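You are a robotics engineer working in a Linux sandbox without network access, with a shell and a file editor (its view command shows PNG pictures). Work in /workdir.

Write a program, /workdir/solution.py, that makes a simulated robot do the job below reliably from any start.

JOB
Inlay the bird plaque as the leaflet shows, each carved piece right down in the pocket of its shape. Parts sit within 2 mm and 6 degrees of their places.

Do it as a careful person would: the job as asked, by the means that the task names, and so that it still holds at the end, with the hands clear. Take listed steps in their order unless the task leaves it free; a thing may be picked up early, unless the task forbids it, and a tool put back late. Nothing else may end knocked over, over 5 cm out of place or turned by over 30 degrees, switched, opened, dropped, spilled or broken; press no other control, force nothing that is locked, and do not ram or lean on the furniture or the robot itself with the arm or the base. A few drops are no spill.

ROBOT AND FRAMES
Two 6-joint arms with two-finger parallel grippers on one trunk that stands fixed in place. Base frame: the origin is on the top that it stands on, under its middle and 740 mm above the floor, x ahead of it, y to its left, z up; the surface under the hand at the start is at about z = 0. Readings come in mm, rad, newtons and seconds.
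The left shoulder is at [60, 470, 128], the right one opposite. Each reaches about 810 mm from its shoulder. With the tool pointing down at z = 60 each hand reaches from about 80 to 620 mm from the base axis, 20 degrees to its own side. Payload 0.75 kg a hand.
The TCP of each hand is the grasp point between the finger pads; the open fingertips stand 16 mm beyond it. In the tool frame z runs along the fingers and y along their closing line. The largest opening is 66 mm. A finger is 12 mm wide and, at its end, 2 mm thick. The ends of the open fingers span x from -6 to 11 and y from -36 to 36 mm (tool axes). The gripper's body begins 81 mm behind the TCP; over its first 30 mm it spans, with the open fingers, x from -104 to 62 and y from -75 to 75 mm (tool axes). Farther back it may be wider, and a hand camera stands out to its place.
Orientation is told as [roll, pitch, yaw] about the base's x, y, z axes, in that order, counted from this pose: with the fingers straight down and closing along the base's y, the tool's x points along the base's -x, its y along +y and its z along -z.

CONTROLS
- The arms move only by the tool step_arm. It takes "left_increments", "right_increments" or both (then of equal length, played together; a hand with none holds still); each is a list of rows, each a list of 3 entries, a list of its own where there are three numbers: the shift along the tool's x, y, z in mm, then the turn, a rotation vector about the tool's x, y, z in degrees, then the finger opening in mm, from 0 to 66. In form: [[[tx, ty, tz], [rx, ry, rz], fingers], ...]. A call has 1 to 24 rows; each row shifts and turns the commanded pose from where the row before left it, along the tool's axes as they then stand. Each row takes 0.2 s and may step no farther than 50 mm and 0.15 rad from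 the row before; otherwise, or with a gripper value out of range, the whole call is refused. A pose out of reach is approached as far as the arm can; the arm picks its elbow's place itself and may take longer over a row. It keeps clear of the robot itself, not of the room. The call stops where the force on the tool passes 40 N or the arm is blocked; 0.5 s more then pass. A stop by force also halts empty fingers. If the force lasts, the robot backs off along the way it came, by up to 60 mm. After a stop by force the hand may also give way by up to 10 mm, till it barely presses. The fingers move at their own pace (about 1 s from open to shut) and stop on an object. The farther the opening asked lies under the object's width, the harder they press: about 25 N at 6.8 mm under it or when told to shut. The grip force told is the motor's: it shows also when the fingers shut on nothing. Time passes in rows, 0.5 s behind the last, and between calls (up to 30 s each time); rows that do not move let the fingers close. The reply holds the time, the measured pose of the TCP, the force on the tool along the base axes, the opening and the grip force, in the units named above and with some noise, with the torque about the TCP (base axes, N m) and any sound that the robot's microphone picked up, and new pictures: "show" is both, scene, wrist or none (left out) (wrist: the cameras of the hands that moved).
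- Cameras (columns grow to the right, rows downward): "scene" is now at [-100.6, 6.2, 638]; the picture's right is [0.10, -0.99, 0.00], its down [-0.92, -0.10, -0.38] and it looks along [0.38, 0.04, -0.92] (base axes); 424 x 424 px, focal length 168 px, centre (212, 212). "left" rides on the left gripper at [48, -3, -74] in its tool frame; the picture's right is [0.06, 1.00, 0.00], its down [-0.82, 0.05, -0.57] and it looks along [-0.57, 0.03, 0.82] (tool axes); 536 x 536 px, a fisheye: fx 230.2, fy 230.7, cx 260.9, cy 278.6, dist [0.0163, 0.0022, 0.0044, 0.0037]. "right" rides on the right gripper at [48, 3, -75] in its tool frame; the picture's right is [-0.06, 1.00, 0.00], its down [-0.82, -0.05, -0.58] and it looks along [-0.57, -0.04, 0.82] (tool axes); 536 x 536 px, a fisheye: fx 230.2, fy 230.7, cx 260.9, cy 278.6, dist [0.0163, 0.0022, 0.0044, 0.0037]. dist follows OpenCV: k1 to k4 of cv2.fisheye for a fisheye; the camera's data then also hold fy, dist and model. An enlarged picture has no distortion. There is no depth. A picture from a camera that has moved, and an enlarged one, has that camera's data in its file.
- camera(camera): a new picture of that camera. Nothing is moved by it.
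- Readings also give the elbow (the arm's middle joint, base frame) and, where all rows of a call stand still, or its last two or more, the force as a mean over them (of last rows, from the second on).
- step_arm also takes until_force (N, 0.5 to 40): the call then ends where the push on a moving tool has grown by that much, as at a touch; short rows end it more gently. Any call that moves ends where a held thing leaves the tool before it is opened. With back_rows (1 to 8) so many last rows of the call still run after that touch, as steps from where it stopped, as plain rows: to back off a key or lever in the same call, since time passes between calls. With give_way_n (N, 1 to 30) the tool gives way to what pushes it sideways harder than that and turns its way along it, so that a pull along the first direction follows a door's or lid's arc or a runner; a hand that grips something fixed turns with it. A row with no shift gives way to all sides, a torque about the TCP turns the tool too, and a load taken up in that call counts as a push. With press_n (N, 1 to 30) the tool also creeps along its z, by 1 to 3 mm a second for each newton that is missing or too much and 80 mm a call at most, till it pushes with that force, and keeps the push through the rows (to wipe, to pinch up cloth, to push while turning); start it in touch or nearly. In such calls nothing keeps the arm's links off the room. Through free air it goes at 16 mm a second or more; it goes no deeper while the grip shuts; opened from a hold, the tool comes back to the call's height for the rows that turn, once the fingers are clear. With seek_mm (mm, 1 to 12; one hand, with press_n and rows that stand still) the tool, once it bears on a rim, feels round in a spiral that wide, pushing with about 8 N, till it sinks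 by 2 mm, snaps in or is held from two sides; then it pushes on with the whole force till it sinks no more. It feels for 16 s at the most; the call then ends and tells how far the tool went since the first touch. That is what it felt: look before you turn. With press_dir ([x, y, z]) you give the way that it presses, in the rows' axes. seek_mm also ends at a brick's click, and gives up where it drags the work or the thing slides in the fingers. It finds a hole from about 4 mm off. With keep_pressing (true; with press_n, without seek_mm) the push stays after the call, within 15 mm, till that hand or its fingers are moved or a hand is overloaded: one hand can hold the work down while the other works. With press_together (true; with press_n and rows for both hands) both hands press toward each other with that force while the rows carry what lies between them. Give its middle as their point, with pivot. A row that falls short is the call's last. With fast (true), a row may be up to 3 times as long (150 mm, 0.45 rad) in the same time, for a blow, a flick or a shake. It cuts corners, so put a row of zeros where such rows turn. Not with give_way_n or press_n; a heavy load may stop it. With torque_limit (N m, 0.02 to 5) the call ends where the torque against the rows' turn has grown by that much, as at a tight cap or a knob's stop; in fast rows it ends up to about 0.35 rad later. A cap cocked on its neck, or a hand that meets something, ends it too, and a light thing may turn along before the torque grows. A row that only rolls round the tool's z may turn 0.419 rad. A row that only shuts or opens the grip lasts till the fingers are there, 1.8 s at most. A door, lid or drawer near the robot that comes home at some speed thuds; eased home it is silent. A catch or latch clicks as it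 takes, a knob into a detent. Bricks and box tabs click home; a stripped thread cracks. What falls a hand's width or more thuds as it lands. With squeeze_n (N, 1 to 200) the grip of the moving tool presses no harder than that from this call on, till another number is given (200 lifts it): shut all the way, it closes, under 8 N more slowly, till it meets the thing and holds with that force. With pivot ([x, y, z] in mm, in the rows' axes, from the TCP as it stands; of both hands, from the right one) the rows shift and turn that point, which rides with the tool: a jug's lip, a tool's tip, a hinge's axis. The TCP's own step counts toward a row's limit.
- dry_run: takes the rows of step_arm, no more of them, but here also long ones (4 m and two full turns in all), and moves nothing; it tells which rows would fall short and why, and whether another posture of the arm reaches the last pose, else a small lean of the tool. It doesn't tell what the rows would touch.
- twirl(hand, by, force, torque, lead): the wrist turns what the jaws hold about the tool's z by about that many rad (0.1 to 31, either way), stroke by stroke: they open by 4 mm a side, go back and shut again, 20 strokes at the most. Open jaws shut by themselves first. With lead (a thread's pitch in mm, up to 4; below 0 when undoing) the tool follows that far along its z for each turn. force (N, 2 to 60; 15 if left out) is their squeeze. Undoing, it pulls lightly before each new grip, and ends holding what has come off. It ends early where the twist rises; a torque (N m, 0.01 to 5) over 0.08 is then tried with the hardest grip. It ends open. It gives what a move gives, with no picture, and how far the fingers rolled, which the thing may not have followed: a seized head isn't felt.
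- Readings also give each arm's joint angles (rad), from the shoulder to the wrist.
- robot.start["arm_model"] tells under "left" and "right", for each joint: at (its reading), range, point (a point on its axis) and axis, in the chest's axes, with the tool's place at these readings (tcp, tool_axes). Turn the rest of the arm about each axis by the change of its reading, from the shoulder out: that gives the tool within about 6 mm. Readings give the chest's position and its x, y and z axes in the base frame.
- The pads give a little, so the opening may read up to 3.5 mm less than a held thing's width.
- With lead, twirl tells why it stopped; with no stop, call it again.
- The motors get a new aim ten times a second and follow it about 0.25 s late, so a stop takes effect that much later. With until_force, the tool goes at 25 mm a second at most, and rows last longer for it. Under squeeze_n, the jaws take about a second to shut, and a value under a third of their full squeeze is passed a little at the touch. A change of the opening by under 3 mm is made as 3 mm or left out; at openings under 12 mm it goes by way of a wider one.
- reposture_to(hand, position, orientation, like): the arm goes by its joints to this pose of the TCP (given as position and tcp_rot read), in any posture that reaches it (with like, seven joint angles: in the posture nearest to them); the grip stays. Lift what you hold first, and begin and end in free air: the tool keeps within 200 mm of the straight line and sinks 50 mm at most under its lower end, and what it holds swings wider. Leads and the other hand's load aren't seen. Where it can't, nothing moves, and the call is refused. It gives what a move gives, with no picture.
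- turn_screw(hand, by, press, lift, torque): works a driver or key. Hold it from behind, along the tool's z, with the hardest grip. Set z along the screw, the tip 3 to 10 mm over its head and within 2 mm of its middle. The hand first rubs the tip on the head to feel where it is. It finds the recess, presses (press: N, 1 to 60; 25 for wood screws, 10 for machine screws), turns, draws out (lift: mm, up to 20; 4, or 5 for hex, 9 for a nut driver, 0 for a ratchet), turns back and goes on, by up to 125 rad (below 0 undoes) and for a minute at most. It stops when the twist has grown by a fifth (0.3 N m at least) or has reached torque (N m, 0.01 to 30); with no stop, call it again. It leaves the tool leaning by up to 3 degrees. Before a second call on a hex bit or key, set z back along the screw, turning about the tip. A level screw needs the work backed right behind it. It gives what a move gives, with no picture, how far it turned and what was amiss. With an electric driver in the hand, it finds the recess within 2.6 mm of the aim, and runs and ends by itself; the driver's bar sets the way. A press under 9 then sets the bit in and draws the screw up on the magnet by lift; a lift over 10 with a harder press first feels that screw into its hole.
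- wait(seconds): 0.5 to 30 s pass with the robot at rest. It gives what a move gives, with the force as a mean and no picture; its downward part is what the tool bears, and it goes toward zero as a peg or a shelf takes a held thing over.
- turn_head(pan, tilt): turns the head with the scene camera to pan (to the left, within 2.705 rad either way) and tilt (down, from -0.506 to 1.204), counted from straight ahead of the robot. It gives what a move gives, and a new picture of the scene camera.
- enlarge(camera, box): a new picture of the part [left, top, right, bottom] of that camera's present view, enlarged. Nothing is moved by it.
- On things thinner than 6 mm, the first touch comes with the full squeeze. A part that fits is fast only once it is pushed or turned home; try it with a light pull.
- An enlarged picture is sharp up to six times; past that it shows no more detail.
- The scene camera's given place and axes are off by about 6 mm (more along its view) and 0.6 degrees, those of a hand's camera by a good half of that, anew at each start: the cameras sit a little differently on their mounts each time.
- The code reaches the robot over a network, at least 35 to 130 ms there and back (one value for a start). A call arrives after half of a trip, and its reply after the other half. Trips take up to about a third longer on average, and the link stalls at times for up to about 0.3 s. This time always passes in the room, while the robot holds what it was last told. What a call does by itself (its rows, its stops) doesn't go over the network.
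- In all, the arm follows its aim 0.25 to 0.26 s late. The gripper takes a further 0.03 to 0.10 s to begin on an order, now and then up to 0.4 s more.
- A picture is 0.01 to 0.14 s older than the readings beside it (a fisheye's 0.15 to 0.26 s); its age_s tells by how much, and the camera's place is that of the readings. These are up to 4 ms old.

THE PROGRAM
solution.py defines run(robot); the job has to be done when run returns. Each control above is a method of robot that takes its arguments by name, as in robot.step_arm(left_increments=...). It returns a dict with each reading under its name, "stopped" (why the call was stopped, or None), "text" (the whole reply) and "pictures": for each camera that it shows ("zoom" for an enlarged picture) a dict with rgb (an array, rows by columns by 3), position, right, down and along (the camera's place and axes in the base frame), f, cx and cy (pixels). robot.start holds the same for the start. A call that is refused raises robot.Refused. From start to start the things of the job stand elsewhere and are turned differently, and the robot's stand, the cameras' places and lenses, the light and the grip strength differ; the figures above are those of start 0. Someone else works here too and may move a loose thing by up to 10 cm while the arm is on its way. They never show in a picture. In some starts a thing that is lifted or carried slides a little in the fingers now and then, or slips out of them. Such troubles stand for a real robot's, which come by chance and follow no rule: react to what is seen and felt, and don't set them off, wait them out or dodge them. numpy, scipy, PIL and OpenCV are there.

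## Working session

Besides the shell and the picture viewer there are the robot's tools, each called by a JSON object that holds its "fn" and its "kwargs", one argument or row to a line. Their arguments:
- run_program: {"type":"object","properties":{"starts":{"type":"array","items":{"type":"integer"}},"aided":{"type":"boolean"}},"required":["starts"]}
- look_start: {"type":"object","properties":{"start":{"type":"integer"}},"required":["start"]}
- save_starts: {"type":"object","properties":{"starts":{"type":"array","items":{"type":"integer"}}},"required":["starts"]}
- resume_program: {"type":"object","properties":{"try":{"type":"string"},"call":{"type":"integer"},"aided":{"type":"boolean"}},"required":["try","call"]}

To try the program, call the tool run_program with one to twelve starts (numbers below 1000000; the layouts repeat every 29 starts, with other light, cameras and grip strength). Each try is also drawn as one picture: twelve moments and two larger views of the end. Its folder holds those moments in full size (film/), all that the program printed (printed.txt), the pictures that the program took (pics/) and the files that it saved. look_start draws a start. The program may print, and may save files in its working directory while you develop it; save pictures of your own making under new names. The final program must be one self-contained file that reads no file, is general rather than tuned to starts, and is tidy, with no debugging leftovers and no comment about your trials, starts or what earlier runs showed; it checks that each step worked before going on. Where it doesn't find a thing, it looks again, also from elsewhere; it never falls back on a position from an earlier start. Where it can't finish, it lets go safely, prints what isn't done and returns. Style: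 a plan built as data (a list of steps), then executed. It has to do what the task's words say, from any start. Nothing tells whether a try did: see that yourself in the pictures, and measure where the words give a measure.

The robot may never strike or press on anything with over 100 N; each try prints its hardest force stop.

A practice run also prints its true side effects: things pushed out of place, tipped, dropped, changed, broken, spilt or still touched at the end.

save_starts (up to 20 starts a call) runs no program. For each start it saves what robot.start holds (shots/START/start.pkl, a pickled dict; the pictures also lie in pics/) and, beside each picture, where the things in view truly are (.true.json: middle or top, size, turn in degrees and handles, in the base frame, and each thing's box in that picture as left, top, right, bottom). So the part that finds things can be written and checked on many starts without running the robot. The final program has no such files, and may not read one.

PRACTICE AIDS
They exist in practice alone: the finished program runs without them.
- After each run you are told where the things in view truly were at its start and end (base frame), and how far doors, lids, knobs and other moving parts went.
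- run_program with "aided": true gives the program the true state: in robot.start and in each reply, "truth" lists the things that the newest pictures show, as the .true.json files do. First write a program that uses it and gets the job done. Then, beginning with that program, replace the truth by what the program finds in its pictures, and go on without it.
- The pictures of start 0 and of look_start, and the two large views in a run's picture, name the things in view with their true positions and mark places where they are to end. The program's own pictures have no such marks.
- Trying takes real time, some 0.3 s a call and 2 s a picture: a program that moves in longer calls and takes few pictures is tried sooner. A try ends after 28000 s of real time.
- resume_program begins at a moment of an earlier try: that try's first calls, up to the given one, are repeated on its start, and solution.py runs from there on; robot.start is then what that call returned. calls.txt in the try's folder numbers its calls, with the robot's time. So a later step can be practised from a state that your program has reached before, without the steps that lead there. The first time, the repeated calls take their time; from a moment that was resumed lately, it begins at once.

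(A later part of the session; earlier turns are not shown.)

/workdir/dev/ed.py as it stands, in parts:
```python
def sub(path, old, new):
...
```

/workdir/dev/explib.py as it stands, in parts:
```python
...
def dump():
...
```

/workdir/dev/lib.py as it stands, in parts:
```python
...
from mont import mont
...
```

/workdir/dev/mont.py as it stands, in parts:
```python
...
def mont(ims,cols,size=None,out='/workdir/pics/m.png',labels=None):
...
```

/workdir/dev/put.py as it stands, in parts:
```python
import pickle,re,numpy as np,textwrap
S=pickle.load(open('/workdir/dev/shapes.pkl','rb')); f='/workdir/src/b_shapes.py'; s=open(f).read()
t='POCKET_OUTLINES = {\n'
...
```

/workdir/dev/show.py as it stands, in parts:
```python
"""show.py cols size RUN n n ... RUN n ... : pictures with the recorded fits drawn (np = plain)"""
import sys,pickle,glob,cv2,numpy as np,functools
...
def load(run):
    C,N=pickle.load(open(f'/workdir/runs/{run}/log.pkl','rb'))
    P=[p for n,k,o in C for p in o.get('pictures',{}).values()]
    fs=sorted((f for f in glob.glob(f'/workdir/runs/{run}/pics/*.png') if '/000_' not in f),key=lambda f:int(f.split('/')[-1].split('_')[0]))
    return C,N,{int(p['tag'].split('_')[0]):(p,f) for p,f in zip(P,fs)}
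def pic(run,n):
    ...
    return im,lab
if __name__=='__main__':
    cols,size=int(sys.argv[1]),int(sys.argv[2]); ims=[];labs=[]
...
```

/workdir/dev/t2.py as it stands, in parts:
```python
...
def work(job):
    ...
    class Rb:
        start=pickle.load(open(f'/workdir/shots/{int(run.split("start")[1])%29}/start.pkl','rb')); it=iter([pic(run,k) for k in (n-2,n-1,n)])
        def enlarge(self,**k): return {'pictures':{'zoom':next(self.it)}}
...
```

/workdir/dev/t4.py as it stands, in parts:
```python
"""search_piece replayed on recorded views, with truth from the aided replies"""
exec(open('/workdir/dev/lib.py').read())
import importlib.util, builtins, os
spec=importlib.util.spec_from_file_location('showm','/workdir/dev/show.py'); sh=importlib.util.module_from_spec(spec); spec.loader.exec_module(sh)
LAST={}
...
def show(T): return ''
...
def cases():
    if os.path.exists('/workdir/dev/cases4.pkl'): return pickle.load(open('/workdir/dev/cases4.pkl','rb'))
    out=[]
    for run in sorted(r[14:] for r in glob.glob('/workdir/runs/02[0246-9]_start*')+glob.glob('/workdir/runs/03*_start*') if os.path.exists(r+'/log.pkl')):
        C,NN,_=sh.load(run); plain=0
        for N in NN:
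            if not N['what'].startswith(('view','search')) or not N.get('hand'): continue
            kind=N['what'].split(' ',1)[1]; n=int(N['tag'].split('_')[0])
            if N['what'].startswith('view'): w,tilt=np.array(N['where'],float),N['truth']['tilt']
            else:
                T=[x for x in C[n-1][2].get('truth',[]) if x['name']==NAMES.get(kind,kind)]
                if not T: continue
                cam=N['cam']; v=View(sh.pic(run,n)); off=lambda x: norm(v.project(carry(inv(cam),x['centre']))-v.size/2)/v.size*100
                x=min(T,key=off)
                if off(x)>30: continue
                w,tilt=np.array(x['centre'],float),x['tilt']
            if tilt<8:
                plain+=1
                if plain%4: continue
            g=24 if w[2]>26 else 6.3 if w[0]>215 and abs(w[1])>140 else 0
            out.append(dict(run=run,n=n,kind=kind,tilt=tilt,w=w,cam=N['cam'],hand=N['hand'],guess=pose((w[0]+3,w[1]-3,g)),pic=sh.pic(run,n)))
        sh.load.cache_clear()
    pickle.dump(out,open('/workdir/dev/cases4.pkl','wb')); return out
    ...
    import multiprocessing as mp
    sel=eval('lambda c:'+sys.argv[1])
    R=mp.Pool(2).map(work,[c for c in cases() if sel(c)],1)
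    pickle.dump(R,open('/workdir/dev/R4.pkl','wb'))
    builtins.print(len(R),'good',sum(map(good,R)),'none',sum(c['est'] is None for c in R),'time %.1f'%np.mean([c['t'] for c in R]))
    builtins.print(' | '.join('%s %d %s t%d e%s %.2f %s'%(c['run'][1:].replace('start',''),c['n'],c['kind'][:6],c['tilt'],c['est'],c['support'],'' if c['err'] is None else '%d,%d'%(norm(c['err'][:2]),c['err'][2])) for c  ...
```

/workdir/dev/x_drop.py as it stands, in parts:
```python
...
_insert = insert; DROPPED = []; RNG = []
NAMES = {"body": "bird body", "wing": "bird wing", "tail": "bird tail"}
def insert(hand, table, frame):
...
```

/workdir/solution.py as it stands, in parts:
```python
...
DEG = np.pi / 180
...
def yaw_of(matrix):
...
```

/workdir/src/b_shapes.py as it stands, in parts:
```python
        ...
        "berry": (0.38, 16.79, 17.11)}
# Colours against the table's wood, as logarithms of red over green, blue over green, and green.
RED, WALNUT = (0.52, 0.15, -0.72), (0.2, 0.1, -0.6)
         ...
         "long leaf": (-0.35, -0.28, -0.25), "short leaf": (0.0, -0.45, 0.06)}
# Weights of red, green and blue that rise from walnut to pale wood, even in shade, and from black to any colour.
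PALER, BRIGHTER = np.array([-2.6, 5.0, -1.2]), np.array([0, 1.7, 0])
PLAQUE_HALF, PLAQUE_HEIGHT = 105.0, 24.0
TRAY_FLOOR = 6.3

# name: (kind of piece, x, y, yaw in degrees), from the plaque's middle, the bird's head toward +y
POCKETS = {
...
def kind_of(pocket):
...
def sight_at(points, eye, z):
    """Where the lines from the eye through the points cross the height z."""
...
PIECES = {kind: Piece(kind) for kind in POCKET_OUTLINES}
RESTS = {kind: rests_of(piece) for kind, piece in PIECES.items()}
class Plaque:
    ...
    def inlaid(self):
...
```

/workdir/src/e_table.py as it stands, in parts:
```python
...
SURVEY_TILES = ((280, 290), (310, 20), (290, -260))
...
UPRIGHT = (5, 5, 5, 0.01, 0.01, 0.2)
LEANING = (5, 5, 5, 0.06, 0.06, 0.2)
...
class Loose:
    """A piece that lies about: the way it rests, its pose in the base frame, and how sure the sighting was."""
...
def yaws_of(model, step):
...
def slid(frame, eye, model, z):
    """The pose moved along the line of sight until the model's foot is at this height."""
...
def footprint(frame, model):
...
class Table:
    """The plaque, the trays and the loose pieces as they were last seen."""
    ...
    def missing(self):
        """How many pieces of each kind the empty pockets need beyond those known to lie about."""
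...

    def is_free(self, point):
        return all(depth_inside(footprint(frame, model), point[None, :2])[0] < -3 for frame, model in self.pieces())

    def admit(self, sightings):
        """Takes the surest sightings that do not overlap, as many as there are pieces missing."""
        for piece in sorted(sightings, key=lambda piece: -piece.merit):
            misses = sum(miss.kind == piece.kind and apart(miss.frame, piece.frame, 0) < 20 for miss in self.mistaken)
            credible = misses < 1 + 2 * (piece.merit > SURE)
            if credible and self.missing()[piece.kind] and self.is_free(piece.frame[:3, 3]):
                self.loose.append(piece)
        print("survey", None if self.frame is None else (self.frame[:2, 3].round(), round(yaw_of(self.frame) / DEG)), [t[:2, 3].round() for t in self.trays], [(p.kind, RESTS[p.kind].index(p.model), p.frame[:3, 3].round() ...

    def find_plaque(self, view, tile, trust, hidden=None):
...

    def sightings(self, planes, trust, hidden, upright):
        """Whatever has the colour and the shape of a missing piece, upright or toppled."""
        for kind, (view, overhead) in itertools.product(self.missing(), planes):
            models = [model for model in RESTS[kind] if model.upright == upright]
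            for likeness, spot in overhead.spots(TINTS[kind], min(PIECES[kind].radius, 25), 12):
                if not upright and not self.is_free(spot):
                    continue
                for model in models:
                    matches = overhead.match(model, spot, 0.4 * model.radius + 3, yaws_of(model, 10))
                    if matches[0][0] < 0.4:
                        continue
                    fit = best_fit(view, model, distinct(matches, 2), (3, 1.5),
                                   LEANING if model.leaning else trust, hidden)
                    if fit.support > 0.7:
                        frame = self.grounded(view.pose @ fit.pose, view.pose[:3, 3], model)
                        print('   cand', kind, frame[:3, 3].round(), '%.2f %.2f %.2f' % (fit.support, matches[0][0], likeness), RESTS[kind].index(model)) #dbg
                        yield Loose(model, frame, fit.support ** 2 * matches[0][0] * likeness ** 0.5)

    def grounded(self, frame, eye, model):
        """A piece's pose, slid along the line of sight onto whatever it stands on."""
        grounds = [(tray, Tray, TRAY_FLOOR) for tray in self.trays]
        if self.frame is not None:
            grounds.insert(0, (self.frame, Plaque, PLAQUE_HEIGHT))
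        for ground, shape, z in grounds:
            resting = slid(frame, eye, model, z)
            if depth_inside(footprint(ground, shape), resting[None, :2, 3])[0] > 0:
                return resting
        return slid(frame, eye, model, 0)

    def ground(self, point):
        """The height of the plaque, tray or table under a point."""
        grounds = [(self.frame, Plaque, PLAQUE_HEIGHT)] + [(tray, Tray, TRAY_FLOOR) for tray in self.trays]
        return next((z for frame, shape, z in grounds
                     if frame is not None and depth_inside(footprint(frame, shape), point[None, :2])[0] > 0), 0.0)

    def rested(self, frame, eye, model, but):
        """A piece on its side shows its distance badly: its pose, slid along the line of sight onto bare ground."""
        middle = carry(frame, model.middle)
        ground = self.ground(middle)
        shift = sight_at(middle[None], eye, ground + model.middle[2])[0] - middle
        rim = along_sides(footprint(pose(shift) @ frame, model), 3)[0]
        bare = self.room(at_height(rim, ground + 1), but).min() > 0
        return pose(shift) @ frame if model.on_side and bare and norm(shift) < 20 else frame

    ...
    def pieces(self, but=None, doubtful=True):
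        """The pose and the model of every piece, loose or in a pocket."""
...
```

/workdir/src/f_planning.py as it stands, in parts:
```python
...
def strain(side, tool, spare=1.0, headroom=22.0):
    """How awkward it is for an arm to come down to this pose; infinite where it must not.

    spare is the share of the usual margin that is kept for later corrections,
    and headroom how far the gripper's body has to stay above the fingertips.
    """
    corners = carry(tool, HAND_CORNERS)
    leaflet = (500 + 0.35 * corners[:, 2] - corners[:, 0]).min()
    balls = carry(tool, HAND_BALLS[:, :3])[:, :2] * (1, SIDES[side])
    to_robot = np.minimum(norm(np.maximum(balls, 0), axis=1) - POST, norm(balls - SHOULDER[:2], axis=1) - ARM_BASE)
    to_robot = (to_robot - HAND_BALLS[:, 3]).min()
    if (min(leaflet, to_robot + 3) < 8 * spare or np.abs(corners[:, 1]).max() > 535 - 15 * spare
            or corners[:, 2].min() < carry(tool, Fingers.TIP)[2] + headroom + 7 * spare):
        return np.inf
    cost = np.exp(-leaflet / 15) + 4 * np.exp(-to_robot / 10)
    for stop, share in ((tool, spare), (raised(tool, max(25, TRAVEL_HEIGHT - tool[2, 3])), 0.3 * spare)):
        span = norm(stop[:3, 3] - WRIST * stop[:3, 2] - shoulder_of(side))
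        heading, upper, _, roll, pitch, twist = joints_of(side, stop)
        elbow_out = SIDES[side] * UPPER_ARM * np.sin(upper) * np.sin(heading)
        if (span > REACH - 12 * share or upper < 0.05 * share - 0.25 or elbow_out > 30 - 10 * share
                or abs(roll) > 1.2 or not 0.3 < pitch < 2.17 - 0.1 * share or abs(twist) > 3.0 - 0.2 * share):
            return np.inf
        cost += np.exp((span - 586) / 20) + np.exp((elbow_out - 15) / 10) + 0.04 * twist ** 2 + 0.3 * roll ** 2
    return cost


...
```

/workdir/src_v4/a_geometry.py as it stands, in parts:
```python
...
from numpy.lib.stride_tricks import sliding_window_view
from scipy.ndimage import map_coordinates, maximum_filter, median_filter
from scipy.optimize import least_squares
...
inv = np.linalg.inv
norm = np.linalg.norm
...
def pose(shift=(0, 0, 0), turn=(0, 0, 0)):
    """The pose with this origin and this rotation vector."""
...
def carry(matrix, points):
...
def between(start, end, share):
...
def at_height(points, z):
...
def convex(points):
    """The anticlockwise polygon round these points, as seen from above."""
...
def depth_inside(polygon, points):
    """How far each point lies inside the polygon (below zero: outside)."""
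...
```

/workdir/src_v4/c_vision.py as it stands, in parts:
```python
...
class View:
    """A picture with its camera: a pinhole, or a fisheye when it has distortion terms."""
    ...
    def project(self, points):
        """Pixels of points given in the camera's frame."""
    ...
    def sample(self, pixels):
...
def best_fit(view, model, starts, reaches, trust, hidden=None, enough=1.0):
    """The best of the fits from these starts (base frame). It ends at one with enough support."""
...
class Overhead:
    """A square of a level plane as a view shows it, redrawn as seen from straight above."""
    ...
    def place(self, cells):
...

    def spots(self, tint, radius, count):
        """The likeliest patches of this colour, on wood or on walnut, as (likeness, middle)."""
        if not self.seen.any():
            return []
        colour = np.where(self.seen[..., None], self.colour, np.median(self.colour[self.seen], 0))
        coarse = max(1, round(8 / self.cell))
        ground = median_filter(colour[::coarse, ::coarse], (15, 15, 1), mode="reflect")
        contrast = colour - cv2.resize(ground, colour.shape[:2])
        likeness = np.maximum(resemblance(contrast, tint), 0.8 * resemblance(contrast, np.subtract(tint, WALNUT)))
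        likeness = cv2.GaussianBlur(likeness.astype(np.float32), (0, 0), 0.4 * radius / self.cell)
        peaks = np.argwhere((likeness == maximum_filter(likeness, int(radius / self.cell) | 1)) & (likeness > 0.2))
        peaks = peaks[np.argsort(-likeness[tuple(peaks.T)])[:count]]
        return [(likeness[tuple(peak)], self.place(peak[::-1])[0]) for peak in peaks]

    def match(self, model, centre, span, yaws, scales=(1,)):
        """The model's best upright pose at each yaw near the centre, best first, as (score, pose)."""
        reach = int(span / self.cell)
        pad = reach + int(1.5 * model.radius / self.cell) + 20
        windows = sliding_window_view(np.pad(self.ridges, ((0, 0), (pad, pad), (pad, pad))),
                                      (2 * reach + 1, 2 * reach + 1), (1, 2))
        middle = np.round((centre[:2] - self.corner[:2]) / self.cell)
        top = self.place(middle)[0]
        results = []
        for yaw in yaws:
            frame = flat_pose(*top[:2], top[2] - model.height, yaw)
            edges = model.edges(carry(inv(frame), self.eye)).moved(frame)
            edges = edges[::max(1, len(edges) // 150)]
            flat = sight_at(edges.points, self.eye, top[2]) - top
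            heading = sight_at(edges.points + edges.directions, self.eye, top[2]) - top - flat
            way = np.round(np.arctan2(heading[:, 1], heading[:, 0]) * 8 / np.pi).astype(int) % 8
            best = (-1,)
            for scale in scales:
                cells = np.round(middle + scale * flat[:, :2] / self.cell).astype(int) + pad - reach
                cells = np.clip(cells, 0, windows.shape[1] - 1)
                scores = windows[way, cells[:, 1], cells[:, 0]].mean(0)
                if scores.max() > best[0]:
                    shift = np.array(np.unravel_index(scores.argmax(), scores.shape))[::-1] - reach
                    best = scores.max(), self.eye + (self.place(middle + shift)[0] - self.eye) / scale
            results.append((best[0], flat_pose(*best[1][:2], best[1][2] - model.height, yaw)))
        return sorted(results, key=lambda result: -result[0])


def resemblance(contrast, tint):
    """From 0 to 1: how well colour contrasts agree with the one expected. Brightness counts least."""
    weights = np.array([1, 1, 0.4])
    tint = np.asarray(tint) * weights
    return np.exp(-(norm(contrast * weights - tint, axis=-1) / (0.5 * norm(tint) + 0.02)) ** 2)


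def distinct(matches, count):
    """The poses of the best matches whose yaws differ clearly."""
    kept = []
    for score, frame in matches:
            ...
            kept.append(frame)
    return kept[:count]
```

View /workdir/runs/027_start10/film.png

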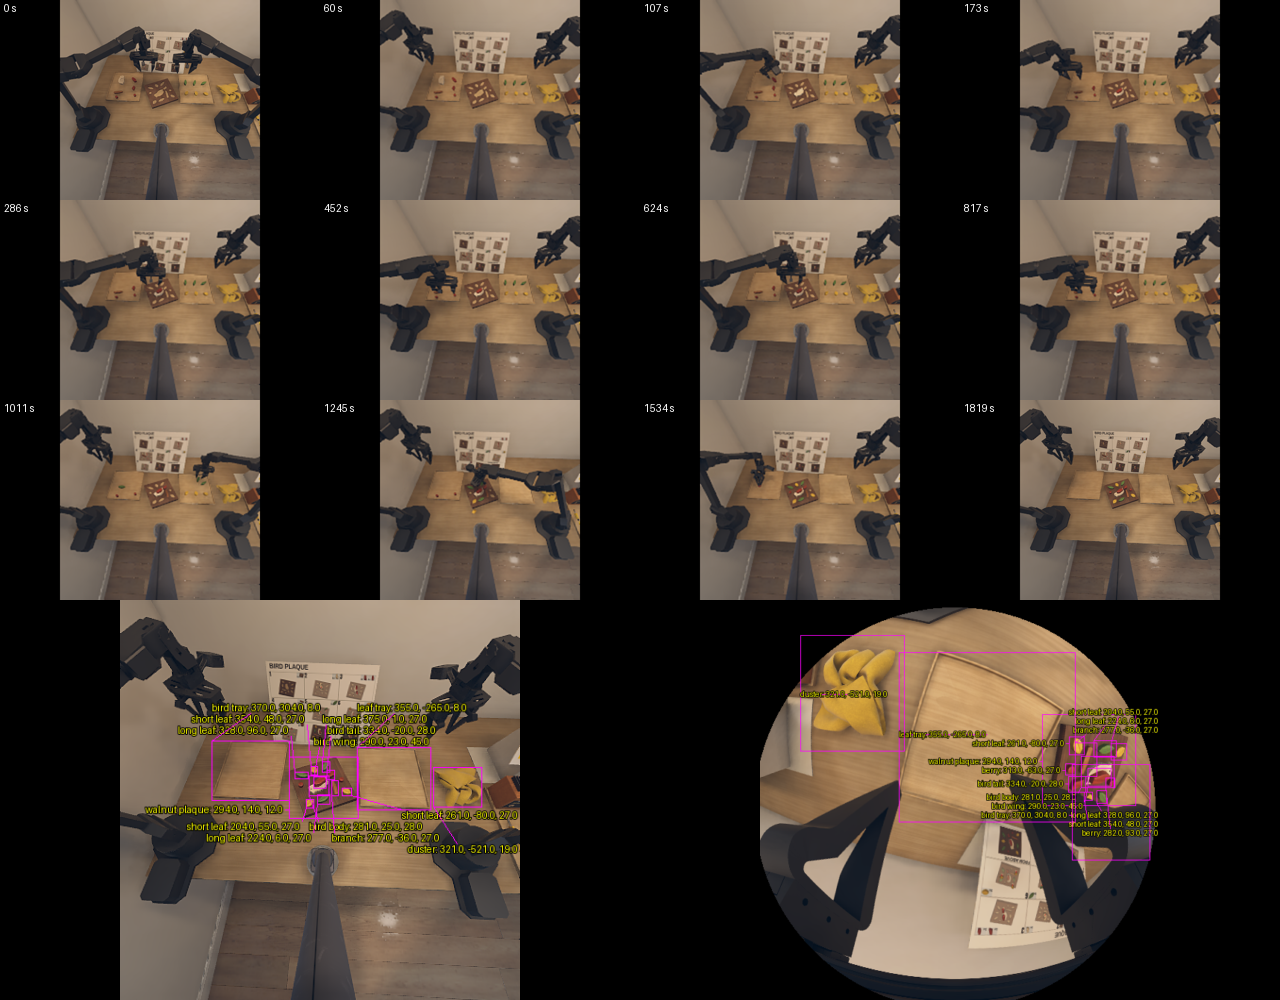

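```bash
cd /workdir && cat > dev/t5.py <<'EOF'
"""every survey of aided drills replayed with the plaque's state at the time, against truth"""
exec(open('/workdir/dev/lib.py').read())
import builtins, os, importlib.util
spec=importlib.util.spec_from_file_location('showm','/workdir/dev/show.py'); sh=importlib.util.module_from_spec(spec); spec.loader.exec_module(sh)
NAMES={'bird body':'body','bird wing':'wing','bird tail':'tail'}
cands=[]
def print(*a,**k):
    if a[0]=='   cand': cands.append(a)
def cases():
    if os.path.exists('/workdir/dev/cases5.pkl'): return pickle.load(open('/workdir/dev/cases5.pkl','rb'))
    out=[]
    for run in sorted(r[14:] for r in glob.glob('/workdir/runs/02[246-9]_start*')+glob.glob('/workdir/runs/03*_start*') if os.path.exists(r+'/log.pkl')):
        C,NN,_=sh.load(run); last=None
        for N in NN:
            if N['what']!='survey': continue
            n=int(N['tag'][:3] if N['tag'][3]=='_' else N['tag'][:4])
            if C[n-1][1].get('camera')!='scene' or 'truth' not in C[n-1][2]: continue
            things={}
            for k in (n-1,n,n+1):
                for t in C[k-1][2]['truth']:
                    kind=NAMES.get(t['name'],t['name'])
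                    if kind in PIECES: things[kind,tuple(t['centre'])]=t['tilt']
            key=sorted((k,tuple(np.round(np.array(c)/8))) for (k,c),t in things.items() if t>3 or c[2]>30 or abs(c[1])<150)
            key=[k for k in key]
            if key==last: continue
            last=key
            out.append(dict(run=run,n=n,things=things,filled=N['filled']))
        sh.load.cache_clear()
    pickle.dump(out,open('/workdir/dev/cases5.pkl','wb')); return out
def survey(c):
    run,n=c['run'],c['n']
    class Rb:
        start=pickle.load(open(f'/workdir/shots/{int(run.split("start")[1])%29}/start.pkl','rb')); it=iter([sh.pic(run,k) for k in (n-1,n,n+1)])
        def enlarge(self,**k): return {'pictures':{'zoom':next(self.it)}}
    T=Table(Rb()); T.plaque.filled=dict(c['filled']); T.survey(False); return T
def work(c):
    cv2.setNumThreads(1); del cands[:]; t0=time.time(); T=survey(c)
    if T.frame is None: return c['run'],c['n'],['NOPLAQUE'],0,0,0
    out=[]; used=set(); odd=0
    for (k,p),tilt in c['things'].items():
        if any(kind_of(name)==k and norm((T.frame@f)[:2,3]-p[:2])<14 for name,f in c['filled'].items()): continue
        odd+=tilt>3 or p[2]>22
        m=[q for q in T.loose if q.kind==k and norm(q.frame[:2,3]-p[:2])<25]; used|=set(m)
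        if not m: out.append(f'MISS({k} t{tilt} {[int(v) for v in p]})')
    for q in T.loose:
        if q not in used: out.append(f'FALSE({q.kind} {RESTS[q.kind].index(q.model)} {q.frame[:3,3].round().astype(int).tolist()} {q.merit:.2f})')
    return c['run'],c['n'],out,odd,time.time()-t0,[(q.kind,round(float(q.merit),2)) for q in used if not q.model.upright or q.frame[2,3]>10]
if __name__=='__main__':
    import multiprocessing as mp
    sel=eval('lambda c:'+sys.argv[1])
    R=mp.Pool(2).map(work,[c for c in cases() if sel(c)],4)
    pickle.dump(R,open('/workdir/dev/R5.pkl','wb'))
    builtins.print(len(R),'surveys; odd pieces',sum(r[3] for r in R),'miss',sum(o.startswith('MISS') for r in R for o in r[2]),'false',sum(o.startswith('FALSE') for r in R for o in r[2]),'time %.1f'%np.mean([r[4] for r in R]))
    seen=set()
    for r in R:
        new=[o for o in r[2] if (r[0],o[:o.index('[')] if o.startswith('MISS') else o) not in seen]
        seen|={(r[0],o[:o.index('[')] if o.startswith('MISS') else o) for o in r[2]}
        if any(o.startswith(('MISS','NOP')) for o in new): builtins.print(r[0],r[1],*new)
EOF
time python3 dev/t5.py "c['run']>='026'"; grep -h " grip " runs/023*/log.txt runs/026*/log.txt | grep -v "over grip\|at grip" | awk '{print int($4/3)*3}' | sort -n | uniq -c
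```

```text
75 surveys; odd pieces 114 miss 88 false 23 time 6.7
026_start101 548 MISS(tail t0 [307, 0, 28]) MISS(branch t0 [305, 60, 27]) MISS(long leaf t0 [319, -44, 27])
027_start1 52 MISS(body t0 [367, 8, 34]) FALSE(body 6 [310, 11, 24] 0.20)
027_start1 591 MISS(long leaf t0 [491, -33, 9])
027_start1 792 MISS(short leaf t90 [505, 107, 12]) MISS(berry t152 [425, -40, 30]) FALSE(berry 2 [531, -94, 0] 0.13)
027_start10 99 MISS(wing t9 [290, 25, 45])
027_start13 52 MISS(body t0 [363, 7, 28])
027_start13 113 MISS(wing t65 [355, 19, 48])
027_start13 1010 MISS(short leaf t0 [486, -34, 9]) FALSE(short leaf 11 [310, -477, 0] 0.25)
027_start16 92 MISS(body t0 [364, 23, 28]) MISS(wing t0 [346, 30, 47])
027_start16 622 MISS(wing t28 [355, 20, 46]) MISS(tail t0 [305, -14, 28])
027_start16 688 MISS(long leaf t0 [360, 83, 27])
027_start16 859 MISS(wing t27 [354, 20, 46])
027_start16 1007 MISS(short leaf t0 [415, 88, 27])
027_start16 1218 MISS(wing t26 [354, 20, 46]) MISS(berry t0 [429, 4, 27])
027_start4 53 MISS(body t11 [376, -1, 32]) FALSE(body 6 [507, -117, 0] 0.13)
027_start4 138 MISS(wing t65 [372, -4, 46])
027_start4 1520 MISS(berry t57 [436, -28, 30]) FALSE(berry 2 [534, -75, 0] 0.15)
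027_start4 1604 MISS(berry t45 [435, -28, 30]) FALSE(wing 10 [403, -24, 24] 0.16) FALSE(berry 2 [535, -76, 0] 0.13)
027_start7 106 MISS(wing t90 [393, 13, 35]) FALSE(wing 6 [255, 123, 0] 0.17)
027_start7 1556 MISS(berry t0 [303, 62, 33]) FALSE(berry 2 [383, 3, 24] 0.25) FALSE(wing 3 [274, 124, 0] 0.13)
    204 0
      8 3
     23 6
      5 9
      1 24
      1 72
real	4m23.274s
user	8m16.072s
sys	0m1.638s
```

```bash
cd /workdir && sed -i 's/-p\[:2\])<14 for/-p[:2])<22 for/' dev/t5.py && cat > /tmp/crop.py <<'EOF'
import sys; sys.path.insert(0,'/workdir/dev')
exec(open('/workdir/dev/t5.py').read().split("if __name__")[0])
ims=[];labs=[]
for a in sys.argv[1:]:
    run,n,x,y,z=a.split(','); v=View(sh.pic(run,int(n))); u,w=v.project(carry(inv(v.pose),(float(x),float(y),float(z)))).astype(int)
    im=cv2.getRectSubPix(v.rgb[...,::-1].copy(),(130,130),(float(u),float(w))); g=min(2.2,150/np.percentile(im,70))
    ims.append(cv2.resize(np.clip(im*g,0,255).astype(np.uint8),None,fx=3,fy=3,interpolation=cv2.INTER_CUBIC)); labs.append(a[4:])
mont(ims,4,330,labels=labs)
EOF
python3 /tmp/crop.py 027_start10,99,290,25,45 027_start13,113,355,19,48 027_start16,92,346,30,47 027_start4,138,372,-4,46 027_start7,106,393,13,35 027_start1,52,367,8,34 027_start1,792,425,-40,30 027_start1,792,505,107,12 027_start1,591,491,-33,9 027_start13,1010,486,-34,9 027_start4,1520,436,-28,30 027_start7,1556,303,62,33
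```

```text
(no output)
```

View /workdir/pics/m.png

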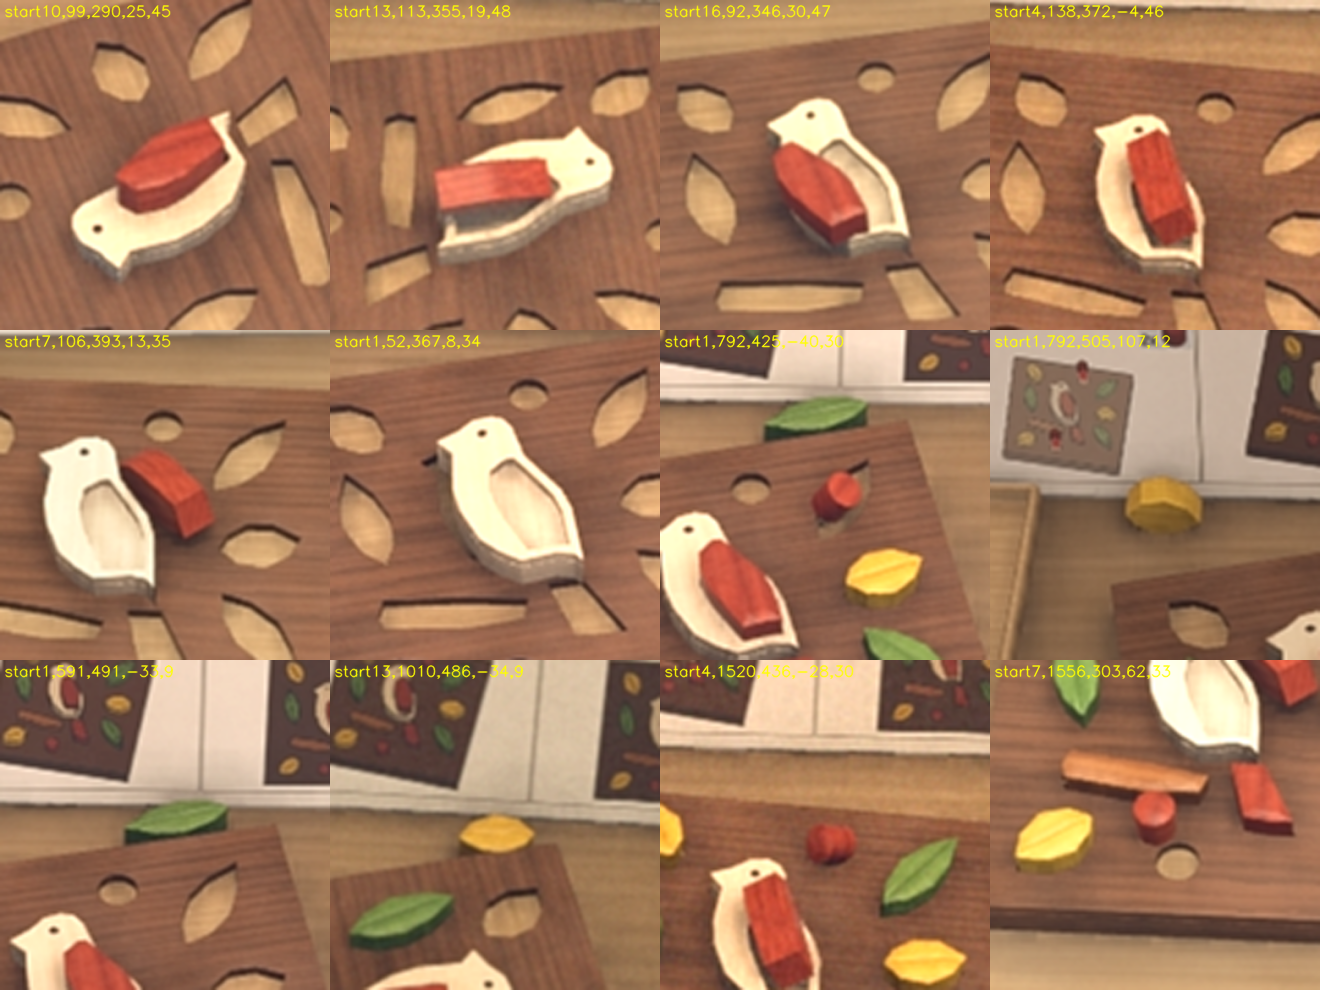

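```bash
cd /workdir && python3 - <<'EOF'
import json,glob,numpy as np
L=[]
for s in range(29):
    f=glob.glob(f'shots/{s}/pics/*scene*.true.json') or glob.glob(f'shots/{s}/*scene*.true.json')
    T=json.load(open(f[0])); T=T if isinstance(T,list) else T.get('things',T)
    if s==0: print([t['name'] for t in T]); print([t for t in T if 'leafl' in t['name']])
    L.append([(t.get('centre') or t.get('top'),t.get('turn')) for t in T if 'leafl' in t['name']])
print(L)
EOF
cat > dev/c5.py <<'EOF'
exec(open('/workdir/dev/t5.py').read().split("if __name__")[0])
def one(c):
    cv2.setNumThreads(1); run,n=c['run'],c['n']
    class Rb: start=pickle.load(open(f'/workdir/shots/{int(run.split("start")[1])%29}/start.pkl','rb'))
    T=Table(Rb()); T.plaque.filled=dict(c['filled']); v=View(sh.pic(run,n)); T.find_plaque(v,SURVEY_TILES[1],UPRIGHT)
    o=Overhead(v,(*SURVEY_TILES[1],23),240,2.5); N=o.seen.shape[0]
    P=o.place(np.stack(np.meshgrid(np.arange(N),np.arange(N)),-1).reshape(-1,2)); d=depth_inside(footprint(T.frame,Plaque),P).reshape(N,N)
    wal=np.median(o.colour[d>3],0); wood=np.median(o.colour[(d<-12)&(d>-60)&(P[:,0]<480).reshape(N,N)&o.seen],0)
    return run,wal-wood,wood
if __name__=='__main__':
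    seen={}
    for c in cases(): seen.setdefault(c['run'],c)
    for c in seen.values(): builtins.print(*one(c))
EOF
python3 dev/c5.py
```

```text
['walnut plaque', 'bird body', 'bird wing', 'bird tail', 'branch', 'long leaf', 'long leaf', 'long leaf', 'short leaf', 'short leaf', 'short leaf', 'berry', 'berry', 'leaf tray', 'bird tray', 'leaflet']
[{'name': 'leaflet', 'centre': [612.0, 25.0, 133.0], 'size': [420.0, 193.0, 265.0], 'yaw': -90.0, 'tilt': 0, 'foot_top_z': [0.0, 265.0], 'box': [176, 61, 284, 149]}]
[[([612.0, 25.0, 133.0], None)], [([600.0, 20.0, 133.0], None)], [([600.0, 20.0, 133.0], None)], [([609.0, 37.0, 133.0], None)], [([615.0, 48.0, 133.0], None)], [([616.0, 43.0, 133.0], None)], [([606.0, 27.0, 133.0], None)], [([615.0, 59.0, 133.0], None)], [([617.0, 32.0, 133.0], None)], [([612.0, -8.0, 133.0], None)], [([607.0, 29.0, 133.0], None)], [([612.0, 13.0, 133.0], None)], [([607.0, 28.0, 133.0], None)], [([607.0, 13.0, 133.0], None)], [([620.0, -8.0, 133.0], None)], [([612.0, 68.0, 133.0], None)], [([612.0, -15.0, 133.0], None)], [([609.0, 22.0, 133.0], None)], [([613.0, 20.0, 133.0], None)], [([620.0, 45.0, 133.0], None)], [([610.0, 25.0, 133.0], None)], [([616.0, 26.0, 133.0], None)], [([610.0, 75.0, 133.0], None)], [([610.0, 0.0, 133.0], None)], [([614.0, 13.0, 133.0], None)], [([616.0, 0.0, 133.0], None)], [([609.0, 27.0, 133.0], None)], [([607.0, 85.0, 133.0], None)], [([618.0, 17.0, 133.0], None)]]
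022_start11 [ 0.12  0.05 -0.34] [ 0.29 -0.36  4.8 ]
022_start2 [ 0.11  0.06 -0.34] [ 0.23 -0.29  4.76]
022_start4 [ 0.12  0.06 -0.35] [ 0.3  -0.38  4.69]
022_start6 [ 0.11  0.07 -0.35] [ 0.21 -0.3   4.82]
024_start11 [ 0.12  0.05 -0.34] [ 0.29 -0.36  4.8 ]
024_start12 [ 0.12  0.06 -0.29] [ 0.28 -0.32  4.63]
024_start2 [ 0.11  0.06 -0.34] [ 0.23 -0.29  4.76]
024_start5 [ 0.11  0.07 -0.33] [ 0.32 -0.39  4.71]
024_start8 [ 0.13  0.05 -0.35] [ 0.26 -0.37  4.88]
024_start9 [ 0.11  0.08 -0.38] [ 0.23 -0.28  4.78]
026_start101 [ 0.12  0.07 -0.35] [ 0.27 -0.37  4.74]
026_start108 [ 0.12  0.06 -0.35] [ 0.29 -0.36  4.8 ]
026_start111 [ 0.12  0.06 -0.32] [ 0.2  -0.31  4.62]
026_start115 [ 0.11  0.07 -0.33] [ 0.26 -0.28  4.59]
026_start89 [ 0.11  0.07 -0.33] [ 0.23 -0.29  4.81]
027_start1 [ 0.12  0.06 -0.34] [ 0.26 -0.31  4.76]
027_start10 [ 0.11  0.08 -0.35] [ 0.25 -0.33  4.75]
027_start13 [ 0.11  0.07 -0.31] [ 0.26 -0.34  4.69]
027_start16 [ 0.11  0.07 -0.31] [ 0.23 -0.33  4.78]
027_start4 [ 0.12  0.06 -0.35] [ 0.3  -0.38  4.69]
027_start7 [ 0.14  0.04 -0.36] [ 0.22 -0.32  4.99]
```

```bash
cd /workdir && cat > dev/c6.py <<'EOF'
exec(open('/workdir/dev/t5.py').read().split("if __name__")[0])
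def one(c):
    cv2.setNumThreads(1); run,n=c['run'],c['n']; T=survey(c); out={}
    if T.frame is None: return out
    V=[View(sh.pic(run,k)) for k in (n-1,n,n+1)]
    def col(P):
        y=P[:,1].mean(); v=V[0 if y>160 else 2 if y<-130 else 1]
        r,g,b=np.log(5+v.sample(v.project(carry(inv(v.pose),P)))).T; return np.median(np.column_stack([r-g,b-g,g]),0)
    G=np.mgrid[-100:101:8,-100:101:8].reshape(2,-1).T
    wal=col(carry(T.frame,at_height(G,24)))
    out['trayL']=[col(carry(T.trays[0],at_height(G,6)))-wal]; out['trayR']=[col(carry(T.trays[1],at_height(G,6)))-wal]
    out['table']=[col(at_height(G*.3+(130,0),0))-wal]
    for q in T.loose:
        if any(k==q.kind and norm(q.frame[:2,3]-p[:2])<20 for k,p in c['things']):
            out.setdefault(q.kind+('' if q.model.upright else ' top')+(' P' if q.frame[2,3]>10 else ''),[]).append(col(carry(q.frame,at_height(G[::9]*.05,q.model.height)))-wal)
    for name,f in c['filled'].items():
        out.setdefault(kind_of(name)+' in',[]).append(col(carry(T.frame@f,at_height(G[::9]*.05+((-8,28) if name=='body' else (0,0)),17)))-wal)
    return out
if __name__=='__main__':
    import multiprocessing as mp
    seen={}
    for c in cases(): seen.setdefault(c['run'],[]).append(c)
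    R=mp.Pool(2).map(one,[c for v in seen.values() for c in (v[0],v[len(v)//2],v[-1])])
    for k in sorted({k for r in R for k in r}):
        a=np.array([x for r in R for x in r.get(k,[])]); builtins.print(f'{k:18}',len(a),np.median(a,0),np.percentile(a,5,0),np.percentile(a,95,0))
EOF
python3 dev/c6.py
```

```text
berry              79 [ 0.44  0.05 -0.23] [ 0.42  0.03 -0.3 ] [ 0.46  0.08 -0.16]
berry in           47 [ 0.45  0.02 -0.11] [ 0.4  -0.   -0.15] [ 0.47  0.03 -0.04]
body               20 [-0.19  0.05  0.42] [-0.21  0.03  0.38] [-0.18  0.08  0.46]
body in            38 [-0.21  0.02  0.9 ] [-0.28 -0.01  0.37] [0.05 0.11 0.94]
body top           3 [-0.27  0.09  0.84] [-0.28  0.04  0.84] [-0.21  0.09  0.87]
branch             22 [ 0.11 -0.17  0.09] [ 0.1  -0.19  0.06] [ 0.12 -0.16  0.13]
branch in          41 [ 0.11 -0.2   0.28] [ 0.1  -0.22  0.22] [ 0.13 -0.19  0.33]
long leaf          76 [-0.53 -0.34  0.34] [-0.54 -0.41  0.29] [-0.51 -0.31  0.5 ]
long leaf in       106 [-0.51 -0.38  0.49] [-0.52 -0.4   0.43] [-0.5  -0.35  0.56]
long leaf top      3 [-0.52 -0.38  0.46] [-0.53 -0.38  0.42] [-0.48 -0.3   0.49]
long leaf top P    3 [-0.52 -0.4   0.46] [-0.52 -0.41  0.46] [-0.51 -0.4   0.52]
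short leaf         102 [-0.09 -0.66  0.65] [-0.16 -0.7   0.58] [-0.06 -0.57  0.82]
short leaf P       2 [-0.13 -0.56  0.7 ] [-0.19 -0.65  0.65] [-0.08 -0.47  0.75]
short leaf in      79 [-0.09 -0.66  0.75] [-0.18 -0.74  0.67] [-0.07 -0.48  0.8 ]
short leaf top     5 [-0.11 -0.63  0.7 ] [-0.14 -0.66  0.67] [-0.09 -0.59  0.75]
short leaf top P   1 [-0.11 -0.74  0.77] [-0.11 -0.74  0.77] [-0.11 -0.74  0.77]
table              63 [-0.13 -0.08  0.48] [-0.14 -0.1   0.42] [-0.12 -0.05  0.56]
tail               21 [ 0.47  0.05 -0.26] [ 0.46  0.03 -0.3 ] [ 0.48  0.07 -0.25]
tail in            42 [ 0.46  0.02 -0.12] [ 0.42  0.   -0.16] [ 0.48  0.04 -0.06]
trayL              63 [-0.12 -0.1   0.53] [-0.14 -0.13  0.41] [-0.1  -0.07  0.59]
trayR              63 [-0.13 -0.11  0.61] [-0.16 -0.12  0.52] [-0.12 -0.07  0.69]
wing               23 [ 0.48  0.06 -0.3 ] [ 0.47  0.04 -0.34] [ 0.49  0.08 -0.25]
wing in            28 [ 0.47  0.02 -0.14] [ 0.45 -0.   -0.17] [ 0.48  0.03 -0.09]
wing top           2 [ 0.47  0.02 -0.22] [ 0.47  0.01 -0.23] [ 0.47  0.02 -0.22]
```

```bash
cd /workdir && cp -r src src_v5 && python3 - <<'EOF'
import sys; sys.path.insert(0,'dev')
from ed import sub,between
sub('src/a_geometry.py','map_coordinates, maximum_filter, median_filter','map_coordinates, maximum_filter')
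between('src/b_shapes.py',"# Colours against the table's wood","# Weights of red",
'''# Hues against the table's wood, as logarithms of red over green and of blue over green.
RED = (0.58, 0.13)
TINTS = {"body": (-0.075, 0.13), "wing": RED, "tail": RED, "berry": RED, "branch": (0.235, -0.09),
         "long leaf": (-0.39, -0.27), "short leaf": (0.03, -0.54)}
''')
between('src/c_vision.py',"    def spots(self, tint","    def match(self",
'''    def silhouette(self, model, frame, margin=0.0):
        """The cells that a piece at this pose covers, with a margin round it."""
        outline = convex(sight_at(carry(frame, model.hull), self.eye, self.corner[2]))
        cells = np.round((outline - self.corner[:2]) / self.cell).astype(np.int32)
        cover = cv2.fillConvexPoly(np.zeros(self.seen.shape, np.uint8), cells, 1)
        return cv2.dilate(cover, np.ones((2 * round(margin / self.cell) + 1,) * 2, np.uint8)) > 0

    def likeness(self, tint):
        """From 0 to 1: how near each cell's hue is to this one. Most of the square has to show wood."""
        hue = self.colour[..., :2]
        wood = np.median(hue[self.seen], 0) if self.seen.any() else 0
        return self.seen * np.exp(-(norm(hue - wood - tint, axis=2) / (0.45 * norm(tint) + 0.02)) ** 2)

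    def spots(self, likeness, radius, count):
        """The middles of the clearest patches of about this size."""
        blurred = cv2.GaussianBlur(likeness, (0, 0), 0.4 * radius / self.cell)
        peaks = np.argwhere((blurred == maximum_filter(blurred, int(radius / self.cell) | 1)) & (blurred > 0.2))
        return self.place(peaks[np.argsort(-blurred[tuple(peaks.T)])[:count], ::-1])

    def overlap(self, likeness, model, frame):
        """From 0 to 1: how well a piece at this pose fills a patch without the patch going on round it."""
        within, wider = self.silhouette(model, frame), self.silhouette(model, frame, 6)
        return likeness[within].sum() / (1 + within.sum() + likeness[wider & ~within].sum())

''')
between('src/c_vision.py',"def resemblance(","def distinct(","")
between('src/e_table.py',"    def is_free(","    def admit(",
'''    def lookalikes(self, kind):
        """The pose and the model of every known piece of this kind's colour."""
        return [(frame, model) for frame, model in self.pieces() if TINTS[model.kind] == TINTS[kind]]

    def is_new(self, piece):
        middle = carry(piece.frame, [piece.model.middle])
        return all(depth_inside(footprint(frame, model), middle)[0] < -3 for frame, model in self.lookalikes(piece.kind))

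''')
sub('src/e_table.py',"self.is_free(piece.frame[:3, 3])","self.is_new(piece)")
between('src/e_table.py',"    def sightings(self","    def rested(",
'''    def sightings(self, planes, trust, hidden, upright):
        """Whatever has the colour and the shape of a missing piece, upright or toppled."""
        for kind, (view, overhead) in itertools.product(self.missing(), planes):
            likeness = overhead.likeness(TINTS[kind])
            for frame, model in self.lookalikes(kind):
                likeness[overhead.silhouette(model, frame, 1)] = 0
            spots = overhead.spots(likeness, min(PIECES[kind].radius, 25), 12)
            models = [model for model in RESTS[kind] if model.upright == upright]
            for spot, model in itertools.product(spots[spots[:, 0] < LEAFLET_FOOT + 18], models):
                matches = overhead.match(model, spot, 0.4 * model.radius + 3, yaws_of(model, 10))
                fit = best_fit(view, model, distinct(matches, 2), (3, 1.5), LEANING if model.leaning else trust, hidden)
                overlap = overhead.overlap(likeness, model, view.pose @ fit.pose)
                if fit.support > 0.4 and overlap > 0.25:
                    frame = self.grounded(view.pose @ fit.pose, view.pose[:3, 3], model)
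                    print('   cand', kind, frame[:3, 3].round(), '%.2f %.2f %.2f' % (fit.support, matches[0][0], overlap), RESTS[kind].index(model)) #dbg
                    yield Loose(model, frame, fit.support ** 2 * matches[0][0] * overlap)

    def grounds(self):
        """What a piece can lie on, the highest first, as (outline, height)."""
        grounds = [(footprint(tray, Tray), TRAY_FLOOR) for tray in self.trays]
        if self.frame is not None:
            grounds.append((footprint(self.frame, Plaque), PLAQUE_HEIGHT))
            grounds += [(footprint(self.frame @ frame, PIECES[kind_of(pocket)]),
                         frame[2, 3] + PIECES[kind_of(pocket)].height) for pocket, frame in self.plaque.inlaid.items()]
        return sorted(grounds, key=lambda ground: -ground[1])

    def grounded(self, frame, eye, model):
        """A piece's pose, slid along the line of sight onto whatever it stands on."""
        for outline, z in self.grounds():
            resting = slid(frame, eye, model, z)
            if depth_inside(outline, resting[None, :2, 3])[0] > 0:
                return resting
        return slid(frame, eye, model, 0)

    def ground(self, point):
        """The height of whatever is under a point."""
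        return next((z for outline, z in self.grounds() if depth_inside(outline, point[None, :2])[0] > 0), 0.0)

''')
sub('src/b_shapes.py',"TRAY_FLOOR = 6.3\n","TRAY_FLOOR = 6.3\nLEAFLET_FOOT = 500.0\n")
sub('src/f_planning.py',"(500 + 0.35","(LEAFLET_FOOT + 0.35")
EOF
sed -i 's/if not q.model.upright or q.frame\[2,3\]>10\]/ ],[(q.kind,round(float(q.merit),2)) for q in T.loose if q not in used]/; s/\[(q.kind,round(float(q.merit),2)) for q in used/[(q.kind,bool(q.model.upright and q.frame[2,3]<10),round(float(q.merit),2)) for q in used/' dev/t5.py
time python3 dev/t5.py "c['run']>='026'"
```

```text
75 surveys; odd pieces 85 miss 11 false 4 time 5.1
027_start1 591 MISS(long leaf t0 [491, -33, 9])
027_start1 792 MISS(short leaf t90 [505, 107, 12])
027_start13 1010 MISS(short leaf t0 [486, -34, 9]) FALSE(short leaf 0 [452, -32, 24] 0.12)
real	3m15.763s
user	6m17.482s
sys	0m1.191s
```

```bash
cd /workdir && cmp solution.py final_v1.py && echo "solution is final_v1"; diff -rq src src_v5; cat > /tmp/one.py <<'EOF'
import sys
exec(open('/workdir/dev/t5.py').read().split("if __name__")[0])
for a in sys.argv[1:]:
    run,n=a.split(','); c=[c for c in cases() if c['run']==run and c['n']==int(n)][0]; del cands[:]
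    T=survey(c); builtins.print(run,n,'plaque',T.frame[:3,3].round(),round(yaw_of(T.frame)/DEG),'filled',list(c['filled']))
    for x in cands:
        if abs(x[2][1])<150 and x[2][0]>430: builtins.print(*x)
    builtins.print([(q.kind,q.frame[:3,3].round().tolist(),round(float(q.merit),2)) for q in T.loose], T.missing())
EOF
python3 /tmp/one.py 027_start1,591 027_start1,792 027_start13,1010
```

```text
solution is final_v1
Files src/a_geometry.py and src_v5/a_geometry.py differ
Files src/b_shapes.py and src_v5/b_shapes.py differ
Files src/c_vision.py and src_v5/c_vision.py differ
Files src/e_table.py and src_v5/e_table.py differ
Files src/f_planning.py and src_v5/f_planning.py differ
027_start1 591 plaque [355.  -1.   0.] -80 filled ['body', 'wing', 'tail', 'branch', 'left long leaf', 'upper long leaf', 'lower long leaf']
   cand short leaf [502. 104.   0.] 0.75 0.60 0.69 0
   cand short leaf [502. 104.   0.] 0.83 0.59 0.68 0
[('berry', [78.0, 244.0, 0.0], 0.55), ('short leaf', [296.0, -348.0, 6.0], 0.54), ('short leaf', [295.0, -271.0, 6.0], 0.51), ('berry', [274.0, 214.0, 6.0], 0.49), ('short leaf', [502.0, 104.0, 0.0], 0.27)] Counter()
027_start1 792 plaque [354.   1.   0.] -79 filled ['body', 'wing', 'tail', 'branch', 'left long leaf', 'upper long leaf', 'lower long leaf', 'upper short leaf', 'right short leaf', 'lower short leaf']
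[('berry', [78.0, 244.0, 0.0], 0.53), ('berry', [411.0, -44.0, 35.0], 0.25)] Counter()
027_start13 1010 plaque [338.  13.   0.] -166 filled ['body', 'tail', 'branch', 'left long leaf', 'upper long leaf', 'lower long leaf']
   cand short leaf [452. -32.  24.] 0.70 0.55 0.45 0
   cand short leaf [452. -32.  24.] 0.68 0.44 0.47 0
   cand short leaf [452. -33.  24.] 0.70 0.54 0.44 1
   cand short leaf [453. -33.  24.] 0.50 0.42 0.53 2
   cand short leaf [448. -31.  24.] 0.54 0.40 0.47 3
   cand short leaf [453. -31.  24.] 0.55 0.39 0.54 4
   cand short leaf [453. -33.  24.] 0.51 0.42 0.55 5
   cand short leaf [449. -35.  24.] 0.60 0.50 0.52 6
   cand short leaf [450. -32.  24.] 0.64 0.48 0.58 7
   cand short leaf [450. -34.  24.] 0.57 0.48 0.53 8
   cand short leaf [450. -31.  24.] 0.58 0.51 0.60 9
   cand short leaf [454. -34.  24.] 0.50 0.49 0.47 10
   cand short leaf [451. -33.  24.] 0.52 0.52 0.54 11
   cand short leaf [451. -30.  24.] 0.59 0.51 0.51 13
   cand short leaf [453. -35.  24.] 0.48 0.42 0.42 1
   cand short leaf [447. -35.  24.] 0.52 0.37 0.45 2
   cand short leaf [451. -31.  24.] 0.56 0.33 0.52 3
   cand short leaf [447. -36.  24.] 0.49 0.37 0.46 5
   cand short leaf [450. -32.  24.] 0.50 0.44 0.60 6
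   cand short leaf [450. -35.  24.] 0.61 0.46 0.57 7
   cand short leaf [450. -35.  24.] 0.49 0.43 0.51 8
   cand short leaf [450. -32.  24.] 0.56 0.42 0.59 9
   cand short leaf [454. -35.  24.] 0.52 0.43 0.47 10
   cand short leaf [450. -31.  24.] 0.41 0.37 0.55 11
   cand short leaf [451. -35.  24.] 0.42 0.42 0.52 12
   cand short leaf [452. -31.  24.] 0.53 0.39 0.52 13
[('short leaf', [286.0, -261.0, 6.0], 0.46), ('short leaf', [286.0, -336.0, 6.0], 0.45), ('berry', [251.0, 216.0, 6.0], 0.44), ('berry', [249.0, 289.0, 6.0], 0.43), ('wing', [336.0, 11.0, 38.0], 0.33), ('short leaf', [452.0, -32.0, 24.0], 0.12)] Counter()
```

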